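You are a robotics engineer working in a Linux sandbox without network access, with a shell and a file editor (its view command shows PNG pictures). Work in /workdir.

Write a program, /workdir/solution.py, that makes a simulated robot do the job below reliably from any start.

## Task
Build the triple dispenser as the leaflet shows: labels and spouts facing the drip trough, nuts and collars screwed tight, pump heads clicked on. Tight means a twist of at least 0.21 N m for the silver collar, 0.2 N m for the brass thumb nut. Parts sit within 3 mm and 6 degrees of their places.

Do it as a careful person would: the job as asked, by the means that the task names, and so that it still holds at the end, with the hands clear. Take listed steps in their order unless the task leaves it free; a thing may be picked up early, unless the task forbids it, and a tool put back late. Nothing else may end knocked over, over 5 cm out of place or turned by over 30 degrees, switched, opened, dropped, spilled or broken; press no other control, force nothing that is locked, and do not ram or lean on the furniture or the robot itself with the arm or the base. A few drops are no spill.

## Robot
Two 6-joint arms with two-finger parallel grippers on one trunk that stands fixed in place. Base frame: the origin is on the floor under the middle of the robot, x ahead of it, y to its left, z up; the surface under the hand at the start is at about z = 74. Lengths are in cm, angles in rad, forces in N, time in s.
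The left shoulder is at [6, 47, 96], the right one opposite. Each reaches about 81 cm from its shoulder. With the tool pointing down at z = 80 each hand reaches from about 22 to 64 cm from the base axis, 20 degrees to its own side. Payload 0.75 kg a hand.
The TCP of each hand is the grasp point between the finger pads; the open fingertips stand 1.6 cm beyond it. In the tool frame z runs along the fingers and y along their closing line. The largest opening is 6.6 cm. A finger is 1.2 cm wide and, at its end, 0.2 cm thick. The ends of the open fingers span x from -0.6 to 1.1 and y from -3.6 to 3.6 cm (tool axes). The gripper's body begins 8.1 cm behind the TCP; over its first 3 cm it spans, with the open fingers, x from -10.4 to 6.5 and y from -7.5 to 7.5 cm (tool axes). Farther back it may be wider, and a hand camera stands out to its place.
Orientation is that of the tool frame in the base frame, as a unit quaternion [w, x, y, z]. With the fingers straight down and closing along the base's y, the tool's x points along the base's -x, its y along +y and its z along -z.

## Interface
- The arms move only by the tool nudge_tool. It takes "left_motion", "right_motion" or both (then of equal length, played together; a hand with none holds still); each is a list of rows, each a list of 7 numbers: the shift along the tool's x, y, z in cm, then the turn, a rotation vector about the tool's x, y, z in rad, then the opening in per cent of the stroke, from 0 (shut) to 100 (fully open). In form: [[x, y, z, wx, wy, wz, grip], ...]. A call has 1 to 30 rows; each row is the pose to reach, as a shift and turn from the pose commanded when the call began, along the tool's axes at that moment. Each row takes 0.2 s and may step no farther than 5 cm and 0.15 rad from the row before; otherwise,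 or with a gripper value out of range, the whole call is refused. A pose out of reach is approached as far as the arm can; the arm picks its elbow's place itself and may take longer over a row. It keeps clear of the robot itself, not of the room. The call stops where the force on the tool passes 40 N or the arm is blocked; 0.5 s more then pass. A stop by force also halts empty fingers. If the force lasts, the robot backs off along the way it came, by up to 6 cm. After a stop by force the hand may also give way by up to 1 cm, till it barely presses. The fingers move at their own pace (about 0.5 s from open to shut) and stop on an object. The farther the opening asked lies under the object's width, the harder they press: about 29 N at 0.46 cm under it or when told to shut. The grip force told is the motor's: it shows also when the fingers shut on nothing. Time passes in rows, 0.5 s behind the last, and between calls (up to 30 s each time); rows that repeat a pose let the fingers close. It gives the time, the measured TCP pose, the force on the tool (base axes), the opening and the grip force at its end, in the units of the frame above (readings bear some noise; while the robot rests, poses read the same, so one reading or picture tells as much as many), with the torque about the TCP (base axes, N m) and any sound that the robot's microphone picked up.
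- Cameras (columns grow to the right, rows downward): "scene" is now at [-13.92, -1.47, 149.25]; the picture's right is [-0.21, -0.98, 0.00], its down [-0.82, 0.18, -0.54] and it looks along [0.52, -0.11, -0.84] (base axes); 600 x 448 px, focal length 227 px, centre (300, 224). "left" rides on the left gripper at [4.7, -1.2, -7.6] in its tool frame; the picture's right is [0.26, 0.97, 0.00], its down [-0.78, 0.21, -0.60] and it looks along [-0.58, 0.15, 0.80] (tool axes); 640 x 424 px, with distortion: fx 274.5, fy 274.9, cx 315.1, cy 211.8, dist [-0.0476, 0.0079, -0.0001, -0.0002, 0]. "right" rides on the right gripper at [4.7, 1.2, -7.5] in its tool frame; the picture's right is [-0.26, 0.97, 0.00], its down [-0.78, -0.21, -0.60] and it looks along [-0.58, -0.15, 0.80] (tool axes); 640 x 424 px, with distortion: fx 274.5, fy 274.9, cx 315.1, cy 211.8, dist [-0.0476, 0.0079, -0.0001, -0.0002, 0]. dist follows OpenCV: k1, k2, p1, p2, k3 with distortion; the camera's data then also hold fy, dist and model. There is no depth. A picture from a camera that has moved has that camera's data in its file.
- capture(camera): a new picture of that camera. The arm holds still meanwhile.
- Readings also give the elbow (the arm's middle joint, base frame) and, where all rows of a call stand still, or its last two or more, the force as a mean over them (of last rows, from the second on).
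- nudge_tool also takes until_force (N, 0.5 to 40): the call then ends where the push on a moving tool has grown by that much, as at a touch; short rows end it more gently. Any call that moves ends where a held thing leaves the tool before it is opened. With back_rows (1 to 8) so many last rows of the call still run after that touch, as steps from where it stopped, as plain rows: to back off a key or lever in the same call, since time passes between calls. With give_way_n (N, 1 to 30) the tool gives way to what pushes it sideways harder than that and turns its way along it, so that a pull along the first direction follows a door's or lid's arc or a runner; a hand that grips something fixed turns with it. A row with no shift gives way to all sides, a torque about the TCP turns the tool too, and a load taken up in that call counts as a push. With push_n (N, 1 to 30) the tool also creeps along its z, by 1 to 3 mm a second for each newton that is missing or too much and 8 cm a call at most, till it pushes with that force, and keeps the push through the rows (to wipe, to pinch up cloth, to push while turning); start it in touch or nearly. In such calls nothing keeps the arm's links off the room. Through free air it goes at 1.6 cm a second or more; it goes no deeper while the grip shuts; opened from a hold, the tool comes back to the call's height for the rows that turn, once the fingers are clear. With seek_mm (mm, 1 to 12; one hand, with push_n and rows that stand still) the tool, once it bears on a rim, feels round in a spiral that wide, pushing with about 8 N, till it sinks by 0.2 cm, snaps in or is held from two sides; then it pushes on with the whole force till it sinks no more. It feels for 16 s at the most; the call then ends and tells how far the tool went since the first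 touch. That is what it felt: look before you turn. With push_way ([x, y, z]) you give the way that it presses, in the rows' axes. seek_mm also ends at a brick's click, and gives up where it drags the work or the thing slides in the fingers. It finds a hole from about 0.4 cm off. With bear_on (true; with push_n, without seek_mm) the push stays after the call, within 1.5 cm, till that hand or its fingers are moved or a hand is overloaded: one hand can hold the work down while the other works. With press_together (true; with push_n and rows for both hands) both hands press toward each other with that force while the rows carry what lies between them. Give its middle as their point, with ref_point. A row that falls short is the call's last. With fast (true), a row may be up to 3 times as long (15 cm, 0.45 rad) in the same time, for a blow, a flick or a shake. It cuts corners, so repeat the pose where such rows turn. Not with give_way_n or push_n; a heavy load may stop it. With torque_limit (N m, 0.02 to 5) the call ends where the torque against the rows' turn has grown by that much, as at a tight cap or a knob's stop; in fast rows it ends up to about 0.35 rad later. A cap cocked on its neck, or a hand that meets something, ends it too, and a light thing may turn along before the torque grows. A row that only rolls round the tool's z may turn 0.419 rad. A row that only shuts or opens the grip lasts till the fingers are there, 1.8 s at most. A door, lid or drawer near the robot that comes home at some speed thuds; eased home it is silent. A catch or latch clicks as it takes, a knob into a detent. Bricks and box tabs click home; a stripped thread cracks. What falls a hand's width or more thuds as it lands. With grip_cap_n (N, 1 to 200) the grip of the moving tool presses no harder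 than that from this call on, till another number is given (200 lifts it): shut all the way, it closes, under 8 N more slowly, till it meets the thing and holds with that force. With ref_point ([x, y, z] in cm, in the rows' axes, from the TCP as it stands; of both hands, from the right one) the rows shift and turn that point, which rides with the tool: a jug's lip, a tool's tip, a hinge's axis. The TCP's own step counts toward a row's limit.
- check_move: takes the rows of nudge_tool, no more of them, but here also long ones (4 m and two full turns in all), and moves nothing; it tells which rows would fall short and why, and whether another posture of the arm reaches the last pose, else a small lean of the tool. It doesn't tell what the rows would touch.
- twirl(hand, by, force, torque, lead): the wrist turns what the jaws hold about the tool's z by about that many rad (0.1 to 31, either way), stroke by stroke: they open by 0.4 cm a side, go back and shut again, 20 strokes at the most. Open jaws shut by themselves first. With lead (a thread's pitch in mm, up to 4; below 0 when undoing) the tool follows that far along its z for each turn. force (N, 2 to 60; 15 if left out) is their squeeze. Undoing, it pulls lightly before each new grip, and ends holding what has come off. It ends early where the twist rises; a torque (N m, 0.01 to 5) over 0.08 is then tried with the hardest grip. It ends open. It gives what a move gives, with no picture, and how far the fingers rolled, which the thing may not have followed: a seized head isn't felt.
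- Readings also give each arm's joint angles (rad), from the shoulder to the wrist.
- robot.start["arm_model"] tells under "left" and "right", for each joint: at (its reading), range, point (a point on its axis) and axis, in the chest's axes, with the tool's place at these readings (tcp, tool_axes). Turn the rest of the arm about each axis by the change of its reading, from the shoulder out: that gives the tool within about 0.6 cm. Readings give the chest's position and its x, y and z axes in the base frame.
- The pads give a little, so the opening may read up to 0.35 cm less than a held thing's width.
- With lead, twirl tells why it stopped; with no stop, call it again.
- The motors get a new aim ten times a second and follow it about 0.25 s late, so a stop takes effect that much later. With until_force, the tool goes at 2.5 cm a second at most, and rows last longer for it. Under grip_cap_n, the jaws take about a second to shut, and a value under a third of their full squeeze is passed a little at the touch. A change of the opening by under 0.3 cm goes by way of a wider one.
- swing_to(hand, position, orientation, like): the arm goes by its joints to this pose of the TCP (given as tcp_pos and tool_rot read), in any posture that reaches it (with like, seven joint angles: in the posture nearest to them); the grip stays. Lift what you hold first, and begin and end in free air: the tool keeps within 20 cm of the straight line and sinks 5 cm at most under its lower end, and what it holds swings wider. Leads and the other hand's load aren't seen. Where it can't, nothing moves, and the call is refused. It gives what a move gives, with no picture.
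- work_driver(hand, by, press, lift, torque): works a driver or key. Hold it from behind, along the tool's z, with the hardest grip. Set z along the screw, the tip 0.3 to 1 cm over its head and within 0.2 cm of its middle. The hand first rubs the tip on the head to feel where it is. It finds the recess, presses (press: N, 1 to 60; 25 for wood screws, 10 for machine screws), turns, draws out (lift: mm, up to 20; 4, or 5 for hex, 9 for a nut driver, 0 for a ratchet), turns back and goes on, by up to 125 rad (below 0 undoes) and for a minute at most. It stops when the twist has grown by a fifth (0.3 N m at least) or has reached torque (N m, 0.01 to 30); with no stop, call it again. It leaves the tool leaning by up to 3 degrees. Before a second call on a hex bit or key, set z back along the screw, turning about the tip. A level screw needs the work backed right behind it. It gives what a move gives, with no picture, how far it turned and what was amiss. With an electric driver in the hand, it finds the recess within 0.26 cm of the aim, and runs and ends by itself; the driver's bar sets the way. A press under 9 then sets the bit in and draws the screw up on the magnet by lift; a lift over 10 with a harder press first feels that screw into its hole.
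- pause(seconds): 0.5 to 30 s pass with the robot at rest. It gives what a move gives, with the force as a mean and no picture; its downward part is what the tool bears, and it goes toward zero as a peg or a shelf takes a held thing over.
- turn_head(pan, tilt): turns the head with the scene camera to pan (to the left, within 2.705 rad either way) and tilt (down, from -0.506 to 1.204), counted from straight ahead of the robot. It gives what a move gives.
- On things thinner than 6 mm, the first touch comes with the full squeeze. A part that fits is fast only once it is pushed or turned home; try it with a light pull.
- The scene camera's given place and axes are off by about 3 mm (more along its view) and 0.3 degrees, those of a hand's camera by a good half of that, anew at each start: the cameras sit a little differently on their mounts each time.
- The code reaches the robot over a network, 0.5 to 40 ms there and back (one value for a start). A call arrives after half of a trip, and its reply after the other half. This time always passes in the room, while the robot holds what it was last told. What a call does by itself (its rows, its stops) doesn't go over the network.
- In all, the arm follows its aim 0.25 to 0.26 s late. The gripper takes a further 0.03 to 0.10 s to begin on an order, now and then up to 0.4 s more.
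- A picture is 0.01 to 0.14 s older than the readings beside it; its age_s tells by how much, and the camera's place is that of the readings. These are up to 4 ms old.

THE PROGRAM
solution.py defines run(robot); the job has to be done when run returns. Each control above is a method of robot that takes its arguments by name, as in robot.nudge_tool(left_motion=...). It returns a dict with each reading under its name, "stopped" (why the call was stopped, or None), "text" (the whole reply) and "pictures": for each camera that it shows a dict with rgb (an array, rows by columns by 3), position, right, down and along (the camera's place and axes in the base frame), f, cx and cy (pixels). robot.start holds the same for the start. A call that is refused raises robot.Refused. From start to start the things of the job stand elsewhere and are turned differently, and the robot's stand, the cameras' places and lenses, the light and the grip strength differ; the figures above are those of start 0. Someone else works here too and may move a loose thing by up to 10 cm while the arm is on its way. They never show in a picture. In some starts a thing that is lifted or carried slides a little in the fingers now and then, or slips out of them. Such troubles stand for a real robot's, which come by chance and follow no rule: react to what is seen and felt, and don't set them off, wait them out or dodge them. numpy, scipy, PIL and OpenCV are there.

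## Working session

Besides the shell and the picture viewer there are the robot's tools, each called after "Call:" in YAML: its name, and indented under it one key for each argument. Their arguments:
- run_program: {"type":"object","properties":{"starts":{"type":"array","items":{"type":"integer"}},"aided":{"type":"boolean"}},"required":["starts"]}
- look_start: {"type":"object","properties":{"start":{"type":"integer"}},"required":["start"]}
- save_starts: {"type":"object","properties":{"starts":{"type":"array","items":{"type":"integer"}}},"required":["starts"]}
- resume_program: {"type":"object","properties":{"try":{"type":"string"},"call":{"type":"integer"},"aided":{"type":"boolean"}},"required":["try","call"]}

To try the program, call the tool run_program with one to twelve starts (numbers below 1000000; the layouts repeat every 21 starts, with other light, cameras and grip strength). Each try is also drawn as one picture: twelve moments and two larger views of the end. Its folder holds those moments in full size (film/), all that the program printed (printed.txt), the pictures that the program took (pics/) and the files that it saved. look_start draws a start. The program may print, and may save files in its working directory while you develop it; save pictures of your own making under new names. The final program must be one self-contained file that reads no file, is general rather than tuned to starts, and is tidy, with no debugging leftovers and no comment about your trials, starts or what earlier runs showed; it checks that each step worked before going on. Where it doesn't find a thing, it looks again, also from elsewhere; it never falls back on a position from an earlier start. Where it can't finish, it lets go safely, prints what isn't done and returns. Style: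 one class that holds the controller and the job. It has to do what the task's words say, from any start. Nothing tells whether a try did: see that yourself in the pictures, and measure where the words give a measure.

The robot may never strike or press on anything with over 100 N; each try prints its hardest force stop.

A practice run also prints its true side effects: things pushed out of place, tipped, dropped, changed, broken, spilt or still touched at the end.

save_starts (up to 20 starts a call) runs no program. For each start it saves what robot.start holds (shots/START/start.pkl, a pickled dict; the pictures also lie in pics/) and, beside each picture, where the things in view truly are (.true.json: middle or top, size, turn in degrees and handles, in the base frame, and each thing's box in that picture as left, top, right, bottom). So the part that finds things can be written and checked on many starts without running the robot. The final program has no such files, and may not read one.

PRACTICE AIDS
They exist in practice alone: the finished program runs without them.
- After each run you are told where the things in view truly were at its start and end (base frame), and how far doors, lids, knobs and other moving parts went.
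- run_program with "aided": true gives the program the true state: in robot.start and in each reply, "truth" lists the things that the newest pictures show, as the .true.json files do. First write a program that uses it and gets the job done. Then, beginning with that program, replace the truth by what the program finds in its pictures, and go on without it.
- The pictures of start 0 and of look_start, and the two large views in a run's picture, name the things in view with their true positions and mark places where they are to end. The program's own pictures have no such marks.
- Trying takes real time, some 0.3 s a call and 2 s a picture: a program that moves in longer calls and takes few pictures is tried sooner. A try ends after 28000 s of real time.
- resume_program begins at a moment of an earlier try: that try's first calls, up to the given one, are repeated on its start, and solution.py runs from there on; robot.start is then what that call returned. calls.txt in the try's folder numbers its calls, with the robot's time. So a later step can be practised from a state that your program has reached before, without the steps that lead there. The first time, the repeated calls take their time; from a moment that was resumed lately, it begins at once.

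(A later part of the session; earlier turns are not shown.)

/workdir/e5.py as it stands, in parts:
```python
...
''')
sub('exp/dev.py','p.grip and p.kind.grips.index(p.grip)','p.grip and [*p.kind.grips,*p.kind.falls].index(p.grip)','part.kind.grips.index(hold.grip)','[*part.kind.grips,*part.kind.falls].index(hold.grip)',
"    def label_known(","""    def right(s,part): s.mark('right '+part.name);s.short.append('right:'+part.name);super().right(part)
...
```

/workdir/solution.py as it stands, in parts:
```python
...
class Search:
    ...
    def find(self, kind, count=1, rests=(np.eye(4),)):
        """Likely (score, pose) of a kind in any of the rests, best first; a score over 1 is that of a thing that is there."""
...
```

```bash
cd /workdir; ls -la --time-style=full-iso | sort -k6,7 | tail -30; ls -la --time-style=full-iso src src_025 exp; ls -la runs/026_start20 runs/025_start20 runs/024_start54; ls KEEP
```

```text
-rw-r--r--   1 agent agent   1003 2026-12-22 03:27:34.367666301 +0000 t64.py
-rw-r--r--   1 agent agent    430 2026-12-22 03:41:25.527666301 +0000 t66.py
-rw-r--r--   1 agent agent   1034 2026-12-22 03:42:11.521566597 +0000 t67.py
-rw-r--r--   1 agent agent    361 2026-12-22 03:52:00.403666301 +0000 t69.py
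-rw-r--r--   1 agent agent    417 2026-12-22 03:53:23.581225596 +0000 t70.py
-rw-r--r--   1 agent agent    571 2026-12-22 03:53:46.419666301 +0000 t71.py
-rw-r--r--   1 agent agent    870 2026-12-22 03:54:28.152775890 +0000 t72.py
-rw-r--r--   1 agent agent   1021 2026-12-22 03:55:27.039666301 +0000 t73.py
-rw-r--r--   1 agent agent    917 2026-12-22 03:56:28.622067306 +0000 t74.py
-rw-r--r--   1 agent agent   2029 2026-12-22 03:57:23.091666301 +0000 devlib.py
-rw-r--r--   1 agent agent   1417 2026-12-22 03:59:31.371666301 +0000 cases.py
-rw-r--r--   1 agent agent    451 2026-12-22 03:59:31.385310253 +0000 t65.py
-rw-r--r--   1 agent agent    705 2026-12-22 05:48:05.850664941 +0000 t68.py
-rw-r--r--   1 agent agent   3520 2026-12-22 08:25:22.084284558 +0000 dry.py
-rw-r--r--   1 agent agent 148820 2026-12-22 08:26:52.925556303 +0000 solution.py
drwxr-xr-x   3 agent agent   4096 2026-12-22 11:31:01.743952579 +0000 start0
drwxr-xr-x  22 root  root    4096 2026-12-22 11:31:01.743952579 +0000 ..
drwxr-xr-x   2 agent agent   4096 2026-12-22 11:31:01.761779007 +0000 pics
drwxr-xr-x  22 agent agent   4096 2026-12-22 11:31:09.501778659 +0000 shots
drwxr-xr-x   2 agent agent   4096 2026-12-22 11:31:56.769776536 +0000 src_old1
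drwxr-xr-x   2 agent agent   4096 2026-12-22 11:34:34.065769472 +0000 src_018
drwxr-xr-x   2 agent agent   4096 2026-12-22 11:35:39.221766546 +0000 src_019
drwxr-xr-x 124 agent agent   4096 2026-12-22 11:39:04.713757318 +0000 runs
drwxr-xr-x   2 agent agent   4096 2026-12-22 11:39:04.717757318 +0000 src
drwxr-xr-x   2 agent agent   4096 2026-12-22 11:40:39.813753047 +0000 src_022
drwxr-xr-x   2 agent agent   4096 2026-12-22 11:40:39.813753047 +0000 src_025
drwxr-xr-x   2 agent agent   4096 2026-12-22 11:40:39.817753047 +0000 src_024
drwxr-xr-x   2 agent agent   4096 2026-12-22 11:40:39.817753047 +0000 v
drwxr-xr-x   2 agent agent   4096 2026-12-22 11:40:42.977752905 +0000 exp
drwxr-xr-x  15 agent agent   4096 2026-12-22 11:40:42.977752905 +0000 .
exp:
total 68
drwxr-xr-x  2 agent agent 4096 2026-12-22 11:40:42.977752905 +0000 .
drwxr-xr-x 15 agent agent 4096 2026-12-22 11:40:42.977752905 +0000 ..
-rw-r--r--  1 agent agent 9780 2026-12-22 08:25:22.083426525 +0000 dev.py
-rw-r--r--  1 agent agent 2942 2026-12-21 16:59:39.565204369 +0000 fric.py
-rw-r--r--  1 agent agent 2253 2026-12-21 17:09:46.921204369 +0000 fric2.py
-rw-r--r--  1 agent agent 4025 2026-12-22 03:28:58.417711086 +0000 g1.py
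-rw-r--r--  1 agent agent  823 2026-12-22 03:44:17.867666301 +0000 g2.py
-rw-r--r--  1 agent agent 1113 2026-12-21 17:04:39.037204369 +0000 grip.py
-rw-r--r--  1 agent agent  854 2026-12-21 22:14:32.263666301 +0000 p5.py
-rw-r--r--  1 agent agent 2557 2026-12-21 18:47:13.152617783 +0000 r1.py
-rw-r--r--  1 agent agent 2937 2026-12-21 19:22:00.379359117 +0000 r2.py
-rw-r--r--  1 agent agent 1118 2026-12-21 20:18:55.224617783 +0000 r3.py
-rw-r--r--  1 agent agent 1314 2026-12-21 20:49:42.293115648 +0000 r4.py
-rw-r--r--  1 agent agent 3644 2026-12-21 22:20:44.377983995 +0000 r5.py
-rw-r--r--  1 agent agent  742 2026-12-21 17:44:50.536617783 +0000 survey.py

src:
total 172
drwxr-xr-x  2 agent agent  4096 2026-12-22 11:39:04.717757318 +0000 .
drwxr-xr-x 15 agent agent  4096 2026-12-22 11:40:42.977752905 +0000 ..
-rw-r--r--  1 agent agent  2596 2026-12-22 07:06:51.932640478 +0000 a_geom.py
-rw-r--r--  1 agent agent  7030 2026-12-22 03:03:38.274713514 +0000 b_shape.py
-rw-r--r--  1 agent agent 10960 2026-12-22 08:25:22.079537000 +0000 c_parts.py
-rw-r--r--  1 agent agent 11307 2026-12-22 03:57:23.064186432 +0000 d_view.py
-rw-r--r--  1 agent agent  3511 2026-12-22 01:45:27.191203864 +0000 e_kin.py
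-rw-r--r--  1 agent agent 21159 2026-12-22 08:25:22.077631543 +0000 f_world.py
-rw-r--r--  1 agent agent  9385 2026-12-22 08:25:22.081095675 +0000 g_find.py
-rw-r--r--  1 agent agent 12724 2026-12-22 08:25:22.081582646 +0000 h_plan.py
-rw-r--r--  1 agent agent 13110 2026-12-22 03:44:17.861721041 +0000 i_ctrl.py
-rw-r--r--  1 agent agent 13435 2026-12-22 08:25:22.078777355 +0000 j_see.py
-rw-r--r--  1 agent agent 20817 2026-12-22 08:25:55.004628528 +0000 k_hand.py
-rw-r--r--  1 agent agent 11035 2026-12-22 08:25:22.080394296 +0000 l_job.py
-rw-r--r--  1 agent agent    44 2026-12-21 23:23:30.212464705 +0000 z_run.py

src_025:
total 8
drwxr-xr-x  2 agent agent 4096 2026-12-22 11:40:39.813753047 +0000 .
drwxr-xr-x 15 agent agent 4096 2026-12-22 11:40:42.977752905 +0000 ..
runs/024_start54:
total 24
drwxr-xr-x   2 agent agent 20480 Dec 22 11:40 .
drwxr-xr-x 124 agent agent  4096 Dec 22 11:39 ..

runs/025_start20:
total 8
drwxr-xr-x   2 agent agent 4096 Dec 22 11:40 .
drwxr-xr-x 124 agent agent 4096 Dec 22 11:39 ..

runs/026_start20:
total 24
drwxr-xr-x   2 agent agent 20480 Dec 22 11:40 .
drwxr-xr-x 124 agent agent  4096 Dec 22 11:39 ..
KEEP
```

```bash
cd /workdir; for d in runs/*; do echo -n "$(basename $d):$(find $d -type f | wc -l) "; done; echo; for d in src_018 src_019 src_022 src_024 src_025 v shots pics; do echo "$d $(find $d -type f | wc -l)"; done; df -h /workdir | tail -1; du -sh /workdir; ps aux | head -20; cat build.py; cat sub.py; cat KEEP | head
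```

```text
003_start0:4 004_start0:4 005_start0:6 006_start0:5 007_start0:5 007_start3:5 008_start1:5 008_start10:5 008_start12:5 008_start14:5 008_start15:5 008_start18:5 008_start3:5 008_start5:5 009_start10:5 009_start14:5 009_start15:5 009_start3:5 010_start0:6 010_start1:6 010_start10:6 010_start12:5 010_start14:6 010_start15:6 010_start3:6 010_start6:5 011_start11:173 011_start4:226 011_start9:93 012_start11:201 013_start0:132 013_start16:170 013_start17:161 014_start13:13 014_start18:11 014_start2:12 014_start7:13 015_start10:508 015_start12:322 015_start18:324 015_start2:288 015_start6:385 016_start0:5 017_start10:100 017_start16:108 017_start18:40 017_start19:110 017_start2:109 018_start21:672 018_start22:40 018_start23:627 018_start24:373 018_start25:602 018_start26:229 018_start27:571 018_start28:595 018_start29:571 018_start30:88 018_start31:747 019_start32:580 019_start33:563 020_start0:124 020_start1:115 020_start3:98 020_start6:93 021_start1:109 021_start14:107 021_start3:66 021_start4:126 021_start5:137 021_start6:67 022_start12:75 022_start16:67 022_start2:75 022_start7:40 022_start9:40 023_start34:0 023_start35:0 023_start36:0 023_start37:0 023_start38:0 023_start39:0 023_start40:0 023_start43:0 023_start47:0 023_start49:1 024_start35:0 024_start36:0 024_start38:0 024_start44:0 024_start45:0 024_start46:0 024_start48:0 024_start49:0 024_start50:0 024_start51:0 024_start52:0 024_start54:0 025_start20:0 025_start42:0 025_start53:0 025_start55:0 025_start56:0 025_start57:0 025_start58:0 025_start59:0 025_start60:0 025_start61:0 025_start64:0 025_start65:0 026_start20:0 026_start53:0 026_start61:0 026_start66:0 026_start67:0 026_start68:0 026_start69:0 026_start70:0 026_start71:0 026_start72:0 026_start73:0 026_start75:0 
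src_018 13
src_019 13
src_022 0
src_024 0
src_025 0
v 44
shots 200
pics 0
/dev/vda        252G  6.2G   76G   8% /
4.7G	/workdir
USER       PID %CPU %MEM    VSZ   RSS TTY      STAT START   TIME COMMAND
root         1  4.4  0.3  63048 12464 ?        S<Ll 11:30   0:45 /process_api --firecracker-init --addr 0.0.0.0:2024 --max-ws-buffer-size 32768 --block-local-connections --log-vsock-port 5002 --control-vsock-port 5001 --listen-vsock-port 2024 --tcp-readiness-only --auth-required
root         2  0.0  0.0      0     0 ?        S    11:30   0:00 [kthreadd]
root         3  0.0  0.0      0     0 ?        S    11:30   0:00 [pool_workqueue_release]
root         4  0.0  0.0      0     0 ?        I<   11:30   0:00 [kworker/R-rcu_gp]
root         5  0.0  0.0      0     0 ?        I<   11:30   0:00 [kworker/R-sync_wq]
root         6  0.0  0.0      0     0 ?        I<   11:30   0:00 [kworker/R-kvfree_rcu_reclaim]
root         7  0.0  0.0      0     0 ?        I<   11:30   0:00 [kworker/R-slub_flushwq]
root         8  0.0  0.0      0     0 ?        I<   11:30   0:00 [kworker/R-netns]
root        10  0.0  0.0      0     0 ?        I<   11:30   0:00 [kworker/0:0H-kblockd]
root        12  0.1  0.0      0     0 ?        I    11:30   0:01 [kworker/u8:0-ipv6_addrconf]
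root        13  0.0  0.0      0     0 ?        I<   11:30   0:00 [kworker/R-mm_percpu_wq]
root        14  0.0  0.0      0     0 ?        S    11:30   0:00 [ksoftirqd/0]
root        15  0.0  0.0      0     0 ?        I    11:30   0:00 [rcu_preempt]
root        16  0.0  0.0      0     0 ?        S    11:30   0:00 [rcu_exp_par_gp_kthread_worker/0]
root        17  0.0  0.0      0     0 ?        S    11:30   0:00 [rcu_exp_gp_kthread_worker]
root        18  0.0  0.0      0     0 ?        S    11:30   0:00 [migration/0]
root        19  0.0  0.0      0     0 ?        I<   11:30   0:00 [kworker/R-vmap_drain]
root        20  0.0  0.0      0     0 ?        I<   11:30   0:00 [kworker/R-vmap_drain_helpers]
root        21  0.0  0.0      0     0 ?        S    11:30   0:00 [cpuhp/0]
import glob,sys,base64,zlib
parts=sorted(glob.glob('/workdir/src/[a-z]_*.py'))
src=''.join(open(f).read() for f in parts)
for extra in sys.argv[1:]:
    if extra.endswith('.pkl'): src+='\n\nimport base64,zlib,pickle\nSTATE=pickle.loads(zlib.decompress(base64.b64decode(%r)))\n'%base64.b64encode(zlib.compress(open(extra,'rb').read())).decode()
    else: src+='\n\n'+open(extra).read()
open('/workdir/solution.py','w').write(src)
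def sub(p,*pairs):
    p='/workdir/'+('src/'+p if '/' not in p else p);s=open(p).read()
    for a,b in zip(pairs[::2],pairs[1::2]):
        assert a in s,(p,a)
        s=s.replace(a,b)
    open(p,'w').write(s)
```

```bash
cd /workdir; mkdir -p /workdir/keep026 && cp solution.py keep026/solution_dev026.py && cp -r src keep026/src && cp exp/dev.py keep026/; python3 - <<'E'
import glob
s=open('solution.py').read()
for f in sorted(glob.glob('src/[a-z]_*.py'))+['exp/dev.py']:
    t=open(f).read().strip()
    print(f, t in s)
i=s.find(open('exp/dev.py').read().strip())
print(s[i+len(open('exp/dev.py').read().strip()):])
E
```

```text
src/a_geom.py True
src/b_shape.py True
src/c_parts.py True
src/d_view.py True
src/e_kin.py True
src/f_world.py True
src/g_find.py True
src/h_plan.py True
src/i_ctrl.py True
src/j_see.py True
src/k_hand.py True
src/l_job.py True
src/z_run.py True
exp/dev.py True



class H(Dev):
    def __init__(s,robot):
        super().__init__(robot);s.rng=np.random.default_rng(int(abs(robot.start['right_tcp_pos'][0])*1000));s.tried=set();s.false_in=False
        s.events=set(s.rng.choice(['nut','nut','collar','head','sleeve'],2));s.say('events',s.events)
    def align(s,part,seat,*a):
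        if id(seat) not in s.tried and part.name in('sleeve','nut','pump','collar','head') and seat.parent.name!='stand':
            s.tried.add(id(seat));s.keep=getattr(s,'keep',[])+[seat]
            if s.rng.random()<(.8 if part.name in('sleeve','nut') else .35):
                w=s.rng.uniform(0,6.3);r=s.rng.uniform(.3,.65)+.6*(part.name=='pump');seat.local=seat.local@pose((r*np.cos(w),r*np.sin(w),0));s.short.append('x')
        super().align(part,seat,*a)
    def enter(s,part,seat,catch,level):
        if s.false_in: return
        if part.name in s.events and s.rng.random()<.6:
            s.events.discard(part.name);s.short.append('MISPLACE');s.say('MISPLACE')
            r={'nut':.85,'collar':1.9,'head':1.2,'sleeve':1.65}[part.name];w=s.rng.uniform(-.5,.5)+np.pi*(seat.spot[0]>0) if part.name=='nut' else s.rng.uniform(-.5,.5)+np.pi*s.rng.integers(2) if part.name!='sleeve' else -np.pi/2
            seat.local=pose(seat.spot)@pose((r*np.cos(w),r*np.sin(w),0));Dev.align(s,part,seat,catch+.65);s.false_in=True;s.catch=catch
            if part.name=='sleeve': s.lower(part,s.seat_of(seat),.5,.5)
            return
        super().enter(part,seat,catch,level)
    def lower(s,part,T,height,*a,**o):
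        if s.false_in and part.name!='sleeve': height=s.catch+.1
        return super().lower(part,T,height,*a,**o)
    def release(s,part,T,parent=None):
        if s.false_in:
            s.false_in=False;seat=s.seat;seat.local=pose(seat.spot);T=s.goal_for(part,s.seat_of(seat),seat.thread)@part.local
        super().release(part,T,parent)
def run(robot):
    b=H(robot);guarded(b,b.work)
```

```bash
cd /workdir; python3 - <<'E'
s=open('solution.py').read()
d=open('exp/dev.py').read().strip()
open('exp/h3.py','w').write(s[s.find(d)+len(d):].strip()+'\n')
E
python3 build.py; cat src/k_hand.py
```

```text
    # -------------------------------------------------------------- picking up and setting down

    def source(self, part):
        """The station at which a part lies."""
        T = self.world.place(part)
        poses = spins(T, 24 if part.kind.alike == 0 and abs(T[2, 2]) > 0.9 else 1)
        return Station(self.world, part, poses, max(part.seat.catches[0] + 1.4, HOVER) if part.parent else HOVER, True)

    def grasp(self, part, hold, source, lift=True):
        """Shuts a hand on a part, and lifts it."""
        world, hand, grip = self.world, hold.hand, hold.grip
        planned = world.place(part)
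        tool = inv(planned) @ source.best(hold)[1] @ hold.tool
        part.misses.append((hand, planned @ tool))
        self.grip[hand] = 100 * grip.opening / OPEN
        self.travel(hand, shifted(planned @ tool, UP * HOVER))
        world.loosen(part, (0.15, 0.15, 0, 0, 0, 0.02) if part.parent is None else SEATED)
        for heights in ((HOVER - 0.7, 0.55), ()):
            self.check(hand, part)
            if norm(gap(planned, world.place(part))[:3]) > 1.5:
                raise Trouble(f"the {part.name} stands elsewhere")
            goal = world.place(part) @ tool
            goal = shifted(goal, UP * max(TABLE - 0.05 - apply(goal, np.vstack(finger_hulls(grip.opening)))[:, 2].min(), 0))
            if heights:
                self.sink(hand, [shifted(goal, UP * height) for height in heights], 0.5)
        self.settle(hand, goal, apply(inv(tool), grip.spot), 0.08)
        if world.tool(hand)[2, 3] - goal[2, 3] > grip.room - 0.15:
            raise Trouble(f"the fingers do not get around the {part.name}")
        if abs(self.set_grip(hand, 0) - grip.width + 0.05) > 0.45:
            self.set_grip(hand, grip.opening)
            raise Trouble(f"the {part.name} was not caught")
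        T, tool = world.place(part), world.tool(hand)
        part.origin, part.misses = (T, part.parent), []
        if lift:
            T = stepped(T, np.r_[0, 0, 0, gap(T @ hold.lifted, T @ hold.tool)[3:]], apply(T, grip.spot))
        world.put(part, shifted(T, -tool[:3, 1] * apply(inv(tool) @ T, grip.spot)[1]), hand, np.zeros(6))
        world.loosen(part, (0.08, 0.03, 0.05, 0.015, 0.02, 0.02), tool)
        part.grip = grip
        if lift:
            self.rise(hand, source.rise)

    def goal_for(self, part, T, height=0.0):
        """The tool's pose that holds its load at a height over T, turned as little as the load's shape allows."""
        now = self.world.place(part)
        spin = wrap(yaw_of(inv(T) @ now), 2 * np.pi / part.kind.alike if part.kind.alike else 1e-9)
        T = T @ pose(rot=turn((0, 0, yaw_of(inv(T) @ now) - spin)))
        return shifted(T, UP * height) @ inv(part.local)

    def handiest(self, part, poses, height):
        """The one of the poses to which the load is best brought from a height over it."""
        hold = Hold(part.parent, part.grip, inv(part.local), inv(part.local))
        T = Station(self.world, part, poses, height).best(hold)[1]
        return min(poses, key=lambda T: strain(hold.hand, shifted(T @ hold.tool, UP * height), 60.4)) if T is None else T

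    def release(self, part, T, parent=None):
        """Opens the hand on a part that now stands at T."""
        hand = part.parent
        self.relax(hand)
        self.world.put(part, T, parent, STANDING if parent is None else SEATED)
        self.set_grip(hand, part.grip.loose)

    def set_down(self, part, poses):
        hand, T = part.parent, self.handiest(part, poses, 1.8)
        self.travel(hand, shifted(T, 1.8 * UP) @ inv(part.local))
        self.look(hand)
        for height in (-0.25, -0.7):
            if self.lower(part, T, height):
                break
        now = self.world.place(part)
        self.release(part, standing(*apply(now, part.shape.middle)[:2], yaw_of(now)))
        if T[2, 2] < 0.99:
            self.follow(hand, [self.world.tool(hand) @ pose(-2.5 * UP)], 0.3, False)
        self.rise(hand)

    def right(self, part):
        """Tips a fallen part toward upright and lets go; if it lies awkwardly, it is first laid down handier."""
        world, source, fall = self.world, self.source(part), part.kind.fall_of(self.world.place(part))
        holds = [hold for hold in holds_of(part.kind, CARRYING, fall) if hold.hand in self.free_hands()]
        spots = roomy_spots(world, part)
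        goals = [Station(world, part, [spot @ part.shape.tilted(fall.axis * tilt) for spot in spots]) for tilt in fall.onward]
        goals = goals or [self.target(part, part.seat)]

        def plan(start):
            plans = ((*best_hold(holds, [start, goal]), goal) for goal in goals)
            return next((found for found in plans if found[1] is not None), (np.inf, None, None))

        cost, hold, goal = plan(source)
        if cost > 10:
            lying = [spot @ fall.rest for spot in spots]
            later = [plan(Station(world, part, [T], picking=True))[0] for T in lying]
            stops = [(then, (then, Station(world, part, [T]))) for then, T in zip(later, lying) if then < cost - 4]
            total, stop = cheapest(stops, lambda stop: stop[0] + 0.3 * best_hold(holds, [source, stop[1]])[0])
            if total < cost - 2:
                hold, goal = best_hold(holds, [source, stop[1]])[1], stop[1]
        if hold is None:
            raise Trouble(f"the fallen {part.name} is out of reach")
        part.local = source.best(hold)[1]
        self.grasp(part, hold, source)
        if fall.onward or goal not in goals:
            self.set_down(part, [goal.best(hold)[1]])
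            part.dropped = True
            self.lose(part)

    def put_by(self, part, hands=HANDS, keep_out=(), target=None):
        """Moves a part to a free spot on the table from which one of the hands takes it easily, to a target if that is known."""
        world, source, holds = self.world, self.source(part), holds_of(part.kind)
        spots = free_spots(world, part, keep_out)
        grips = np.array([T[:3, 3] for T, _ in spots]).reshape(-1, 3) + UP * (part.kind.grips[0].spot[2] + HOVER)
        first = np.min([np.maximum(reach_cost(hand, grips), best_hold([hold for hold in holds if hold.hand == hand], [source])[0])
                        for hand in HANDS], 0)
        later = np.min([reach_cost(hand, grips) for hand in hands], 0)
        own = 0.015 * np.linalg.norm(grips - world.place(part)[:3, 3], axis=1) + [0.12 * max(4.5 - left, 0) ** 2 for _, left in spots]
        onward, plans = [hold for hold in holds_of(part.kind, FITTING) if hold.hand in hands], {}

        def cost_of(k):
            station = Station(world, part, spins(spots[k][0], 2 if part.kind.alike == 2 else 24))
            cost, hold = best_hold(holds, [source, station])
            if hold is None:
                return np.inf
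            plans[k] = hold, station
            again = Station(world, part, spins(station.best(hold)[1], 1 if part.kind.alike else 24), picking=True)
            return 0.5 * cost + own[k] + best_hold(onward, [again] + [target] * (target is not None), 12)[0]

        bounds = 0.5 * first + later + own + 0.6
        order = np.argsort(bounds)
        chosen = cheapest([(bounds[k], k) for k in np.r_[order[:30], order[30:1500:21]]], cost_of)[1]
        if chosen is None:
            raise Trouble(f"there is no way to move the {part.name}")
        hold, station = plans[chosen]
        self.grasp(part, hold, source)
        self.set_down(part, station.poses)

    # -------------------------------------------------------------- fitting

    def seat_of(self, seat):
        return self.world.place(seat.parent) @ seat.local

    def target(self, part, seat):
        """The station at which a part is fitted."""
        return Station(self.world, part, spins(self.seat_of(seat), part.kind.alike or 24), seat.catches[0] + 1.2)

    def nearest_hand(self, seat):
        left, right = (norm(self.seat_of(seat)[:2, 3] - SHOULDER[hand][:2]) for hand in HANDS)
        return "right" if right < max(left, 57) else "left"

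    def height(self, part, seat):
        return self.world.place(part)[2, 3] - self.seat_of(seat)[2, 3]

    def lower(self, part, T, height, speed=0.2):
        """Lowers the load to a height over the pose T; tells whether it came to bear on something."""
        levels = np.linspace(self.world.place(part)[2, 3] - T[2, 3], height, 5)[1:]
        touched = self.sink(part.parent, [self.goal_for(part, T, level) for level in levels], speed, learn=False)
        self.jolt(part, 1.0 if touched else 0.4)
        return touched

    def witness(self, hand):
        """The other hand's camera looks at what a hand is doing on the rack."""
        if self.watching == other(hand):
            self.world.loosen(self.rack, (0.05, 0.05, 0, 0, 0, 0.003))
            self.check(other(hand), self.rack)

    def align(self, part, seat, height):
        """Holds the load exactly over its seat, by what both cameras show of the two."""
        hand = part.parent
        for again in range(3):
            if again < 2:
                self.witness(hand)
            self.look(hand)
            goal = self.goal_for(part, self.seat_of(seat), height)
            miss = gap(self.world.place(part), goal @ part.local)
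            if norm(miss[3:5]) > 0.3:
                raise Trouble(f"the {part.name} has swung in the fingers")
            if norm(miss[:2]) < 0.07 and abs(miss[5]) < 0.008 and abs(miss[2]) < 0.3 and norm(miss[3:5]) < 0.03:
                break
            self.settle(hand, goal, part.local[:3, 3], 0.06)

    def wiggle(self, part, seat, radius, depth):
        """Lowers the load by a depth in small circles, so that it finds its way in."""
        hand, targets = part.parent, []
        goal = self.goal_for(part, self.seat_of(seat), self.height(part, seat))
        twist = radius / max(part.kind.length, 4) * (part.kind.alike > 0)
        for k in range(1, 31):
            size, angle = min(0.3 + k / 25, 1, (30 - k) / 4), k * np.pi / 3.3
            step = size * np.r_[radius * np.cos(angle), radius * np.sin(angle), 0, 0, 0, twist * np.sin(0.62 * angle)]
            step[2] = -depth * min(k / 24, 1)
            targets.append(joints_for(hand, within_reach(hand, self.world.as_read(hand, stepped(goal, step)))))
        self.drive(hand, targets, False, until_force=30)
        self.world.loosen(self.rack, (0.1, 0.1, 0, 0, 0, 0.006))
        self.jolt(part)

    def passes(self, part, seat, level):
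        """Lowers the load till it is under a level; false if it bears on something before."""
        if self.height(part, seat) > level + 2.2:
            first = self.height(part, seat) - 0.9
            if self.lower(part, self.seat_of(seat), first) or not self.seems_in(part, seat, first + 0.6):
                return False
            self.lower(part, self.seat_of(seat), level + 0.5, 0.5)
        for beyond in (0.35, 0.7):
            touched = self.lower(part, self.seat_of(seat), level - beyond)
            if touched or self.height(part, seat) < level - 0.15:
                break
        return self.height(part, seat) < level

    def peck(self, part, seat, level):
        """Brings down a long load that has gone in with one end only, by moving it toward either end."""
        hand, home = part.parent, seat.local
        for along in (0.45, -0.45):
            self.rise(hand, 0.35, 0.4)
            seat.local = home @ pose((along, 0, 0))
            self.trim(hand, self.goal_for(part, self.seat_of(seat), self.height(part, seat)), part.local[:3, 3], 0.15)
            self.passes(part, seat, level)
            if self.ends_in(part, seat):
                return True
        return False

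    def ends_in(self, part, seat):
        """Looks whether both ends of a long load are inside its seat's rim, so that it sinks home once it is let go."""
        self.witness(part.parent)
        self.look(part.parent)
        return self.height(part, seat) + part.kind.length * abs(self.world.place(part)[2, 0]) < seat.catches[-1] - 0.35

    def seems_in(self, part, seat, level):
        """Looks whether the load is upright in its seat and under a level, and has not just given way in the fingers."""
        self.look(part.parent)
        self.witness(part.parent)
        miss = gap(self.world.place(part), self.goal_for(part, self.seat_of(seat)) @ part.local)
        return -miss[2] < level and norm(miss[:2]) < 1.0 and norm(miss[3:5]) < 0.22

    def enter(self, part, seat, catch, level):
        """Gets the load past a height at which it may catch and on to a level, each try with a slightly different aim."""
        hand, is_long = part.parent, part.kind.length > 5
        for attempt, (x, y, twist) in enumerate(AIMS):
            size = 0.12 * (1 + 0.7 * (seat.failures % 2))
            seat.local = pose(seat.spot) @ standing(size * x, size * y, size * twist / part.kind.length * (part.kind.alike > 1 or part.name in BOTTLES), 0)
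            self.align(part, seat, catch + 0.65)
            if not self.lower(part, self.seat_of(seat), catch + 0.25):
                self.trim(hand, self.goal_for(part, self.seat_of(seat), self.height(part, seat)), part.local[:3, 3], 0.04)
            if is_long and attempt % 2:
                self.wiggle(part, seat, 0.2, 0.9)
            is_in = self.passes(part, seat, level)
            if part.name == "trough" and self.height(part, seat) < catch - 0.3:
                is_in = self.ends_in(part, seat) or self.peck(part, seat, level)
            if not is_in:
                self.wiggle(part, seat, 0.25 + 0.15 * (attempt % 2), 0.4)
                is_in = self.passes(part, seat, level)
                if part.name == "trough" and self.height(part, seat) < catch - 0.3:
                    is_in = self.ends_in(part, seat)
            if is_in and seat.thread and catch == seat.catches[-1]:
                is_in = self.seems_in(part, seat, level + 0.03 * attempt)
            if is_in:
                break
            self.rise(hand, max(catch + 0.8 - self.height(part, seat), 0.6) + 0.8 * is_long)
        else:
            seat.failures += 1
            raise Trouble(f"the {part.name} does not go in")
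        seat.local = pose(seat.spot)

    def insert(self, part, seat):
        """Lowers the load into its seat and lets go of it there."""
        hand, over = part.parent, seat.catches[0] + 1.2
        seat.local, self.snapped = pose(seat.spot), False
        T = self.handiest(part, spins(self.seat_of(seat), part.kind.alike or 24), over)
        self.travel(hand, shifted(T, UP * over) @ inv(part.local))
        self.watch(other(hand), T[:3, 3] + UP * seat.catches[0], T @ inv(part.local))
        for catch in seat.catches:
            if self.height(part, seat) > catch + 1.5:
                self.lower(part, self.seat_of(seat), catch + 0.9, 0.5)
            self.enter(part, seat, catch, seat.thread + 0.3 if catch == seat.catches[-1] else catch - 0.35)
        for depth in (0.35, 0.7, 1.1, 1.5):
            self.lower(part, self.seat_of(seat), seat.thread - depth)
            if self.snapped or not seat.clicks:
                break
        self.release(part, self.goal_for(part, self.seat_of(seat), seat.thread) @ part.local, seat.parent)
        self.rise(hand, seat.catches[0] + 0.5 if part.name == "collar" else HOVER)
        seat.filled = self.snapped or not seat.clicks
        self.world.loosen(part, (0, 0, 0, 0, 0, 0.1 * seat.clicks))
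        self.check(hand, part)
        if not seat.filled or (seat.failures < 3 and self.sits_wrong(part, seat)):
            seat.filled, seat.failures = False, seat.failures + 1
            raise Trouble(f"the {part.name} does not sit right")

    def sits_wrong(self, part, seat):
        """Whether the last view shows a head turned aside, or a part stuck above the floor of its pocket."""
        world = self.world
        if seat.clicks:
            return abs(wrap(yaw_of(world.place(part)) - yaw_of(world.place(self.rack)))) > 0.065
        if part.name not in ("trough", "grid") + BOTTLES:
            return False
        with world.on_trial():
            world.loosen(part, (0.1, 0.1, 0.25, 0.005, 0.025, 0), world.place(part))
            world.observe(self.view, world.parts, [(part, world.probe(self.view, part)[1])])
            height = self.height(part, seat)
        return height > (0.3 if part.name in BOTTLES else 0.18)

    def fetch(self, part, seat):
        """Picks a part up in a way that suits its seat, by way of a handier spot if need be."""
        holds = holds_of(part.kind, FITTING)
        target = self.target(part, seat)
        costs = {hand: best_hold([hold for hold in holds if hold.hand == hand], [target])[0] for hand in HANDS}
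        least = min(costs.values())
        if least == np.inf:
            raise Trouble(f"the place of the {part.name} is out of reach")
        for detour in (4.0, 6.0, np.inf):
            if part.name not in BOTTLES or self.label_known(part):
                source = self.source(part)
                cost, hold = best_hold(holds, [source, target], np.inf if part.name == "pump" else least + detour)
                if hold is not None and (cost < least + detour or part.name == "pump"):
                    return self.grasp(part, hold, source)
            if part.name != "pump":
                self.uncover(part)
                self.put_by(part, [hand for hand in HANDS if costs[hand] < least + 1.2], target=target)
        raise Trouble(f"the {part.name} cannot be brought to its place")

    # -------------------------------------------------------------- screwing

    def around(self, hand, part, roll, above=0.0):
        """The upright tool pose, with the last joint at roll, whose pads flank a threaded part."""
        T = pose(self.world.place(part)[:3, 3] + UP * (TIP + 0.3 + above), DOWN)
        q = joints_for(hand, self.world.as_read(hand, T))
        return T @ pose(rot=turn((0, 0, roll - q[5]))) @ pose((-0.05, 0, 0))

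    def stroke(self, hand, part, seat, by, force, pace, limit):
        """Grips a threaded part, turns it and lets go; tells whether the twist reached the limit."""
        world, grip = self.world, part.kind.grips[0]
        if abs(self.joints(hand)[5] + by) > ROLL + 0.1:
            self.roll(hand, -np.sign(by) * ROLL)
        world.loosen(self.rack, (0.15, 0.15, 0, 0, 0, 0.008))
        self.check(hand, self.rack)
        goal = self.around(hand, part, self.joints(hand)[5])
        self.settle(hand, goal, np.zeros(3))
        if world.tool(hand)[2, 3] - goal[2, 3] > 0.55:
            raise Trouble(f"the fingers do not get around the {part.name}")
        if abs(self.set_grip(hand, 0, force) - grip.width + 0.1) > 0.4:
            raise Trouble(f"the {part.name} was not caught on its thread")
        if part.turned < 5 and by > 0:
            self.follow(hand, [shifted(world.tool(hand), -UP * (0.1 + seat.pitch / 2))], 0.4, False, until_force=30)
        start = self.joints(hand)[5]
        stopped = self.roll(hand, start + by, pace, torque_limit=limit)
        turned = self.joints(hand)[5] - start
        sunk = min(seat.pitch * turned / (2 * np.pi), max(self.height(part, seat), 0))
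        part.turned, part.local = part.turned + turned, shifted(part.local, -UP * sunk)
        world.loosen(part, (0, 0, sunk / 3, 0, 0, 0))
        self.set_grip(hand, grip.width + 1.5)
        if hand in self.adrift:
            self.anchor(hand)
        self.trim(hand, self.around(hand, part, self.joints(hand)[5]), np.zeros(3), 0.35)
        return "torque" in stopped

    def screw(self, part, seat):
        """Runs a threaded part down, fast at first, and tightens it with the hardest grip."""
        hand = self.nearest_hand(seat)
        self.grip[hand] = 100 * (part.kind.grips[0].width + 1.5) / OPEN
        self.travel(hand, self.around(hand, part, -ROLL, HOVER))
        self.watch(other(hand), self.seat_of(seat)[:3, 3], self.around(hand, part, 0))
        self.witness(hand)
        self.look(hand)
        self.sink(hand, [self.around(hand, part, -ROLL, above) for above in (HOVER - 0.7, 0)], 0.5)
        travel, tight = 2 * np.pi * seat.thread / seat.pitch, False
        for _ in range(int(travel / ROLL / 2) + 7):
            if part.turned < travel - 8.5:
                binds = self.stroke(hand, part, seat, 2 * ROLL, 200 if part.turned > 5 else 15, 0.41, 0.18)
            else:
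                binds = self.stroke(hand, part, seat, 2 * ROLL, 200, 0.19, 0.18)
            if binds or part.turned > travel + 2:
                tight = any(self.stroke(hand, part, seat, 0.7, 200, 0.05, limit) for limit in TIGHT)
                if tight:
                    break
        self.rise(hand, HOVER + 2)
        self.witness(hand)
        self.look(hand)
        if not tight or self.height(part, seat) > 0.35:
            raise Trouble(f"the {part.name} does not get tight")
```

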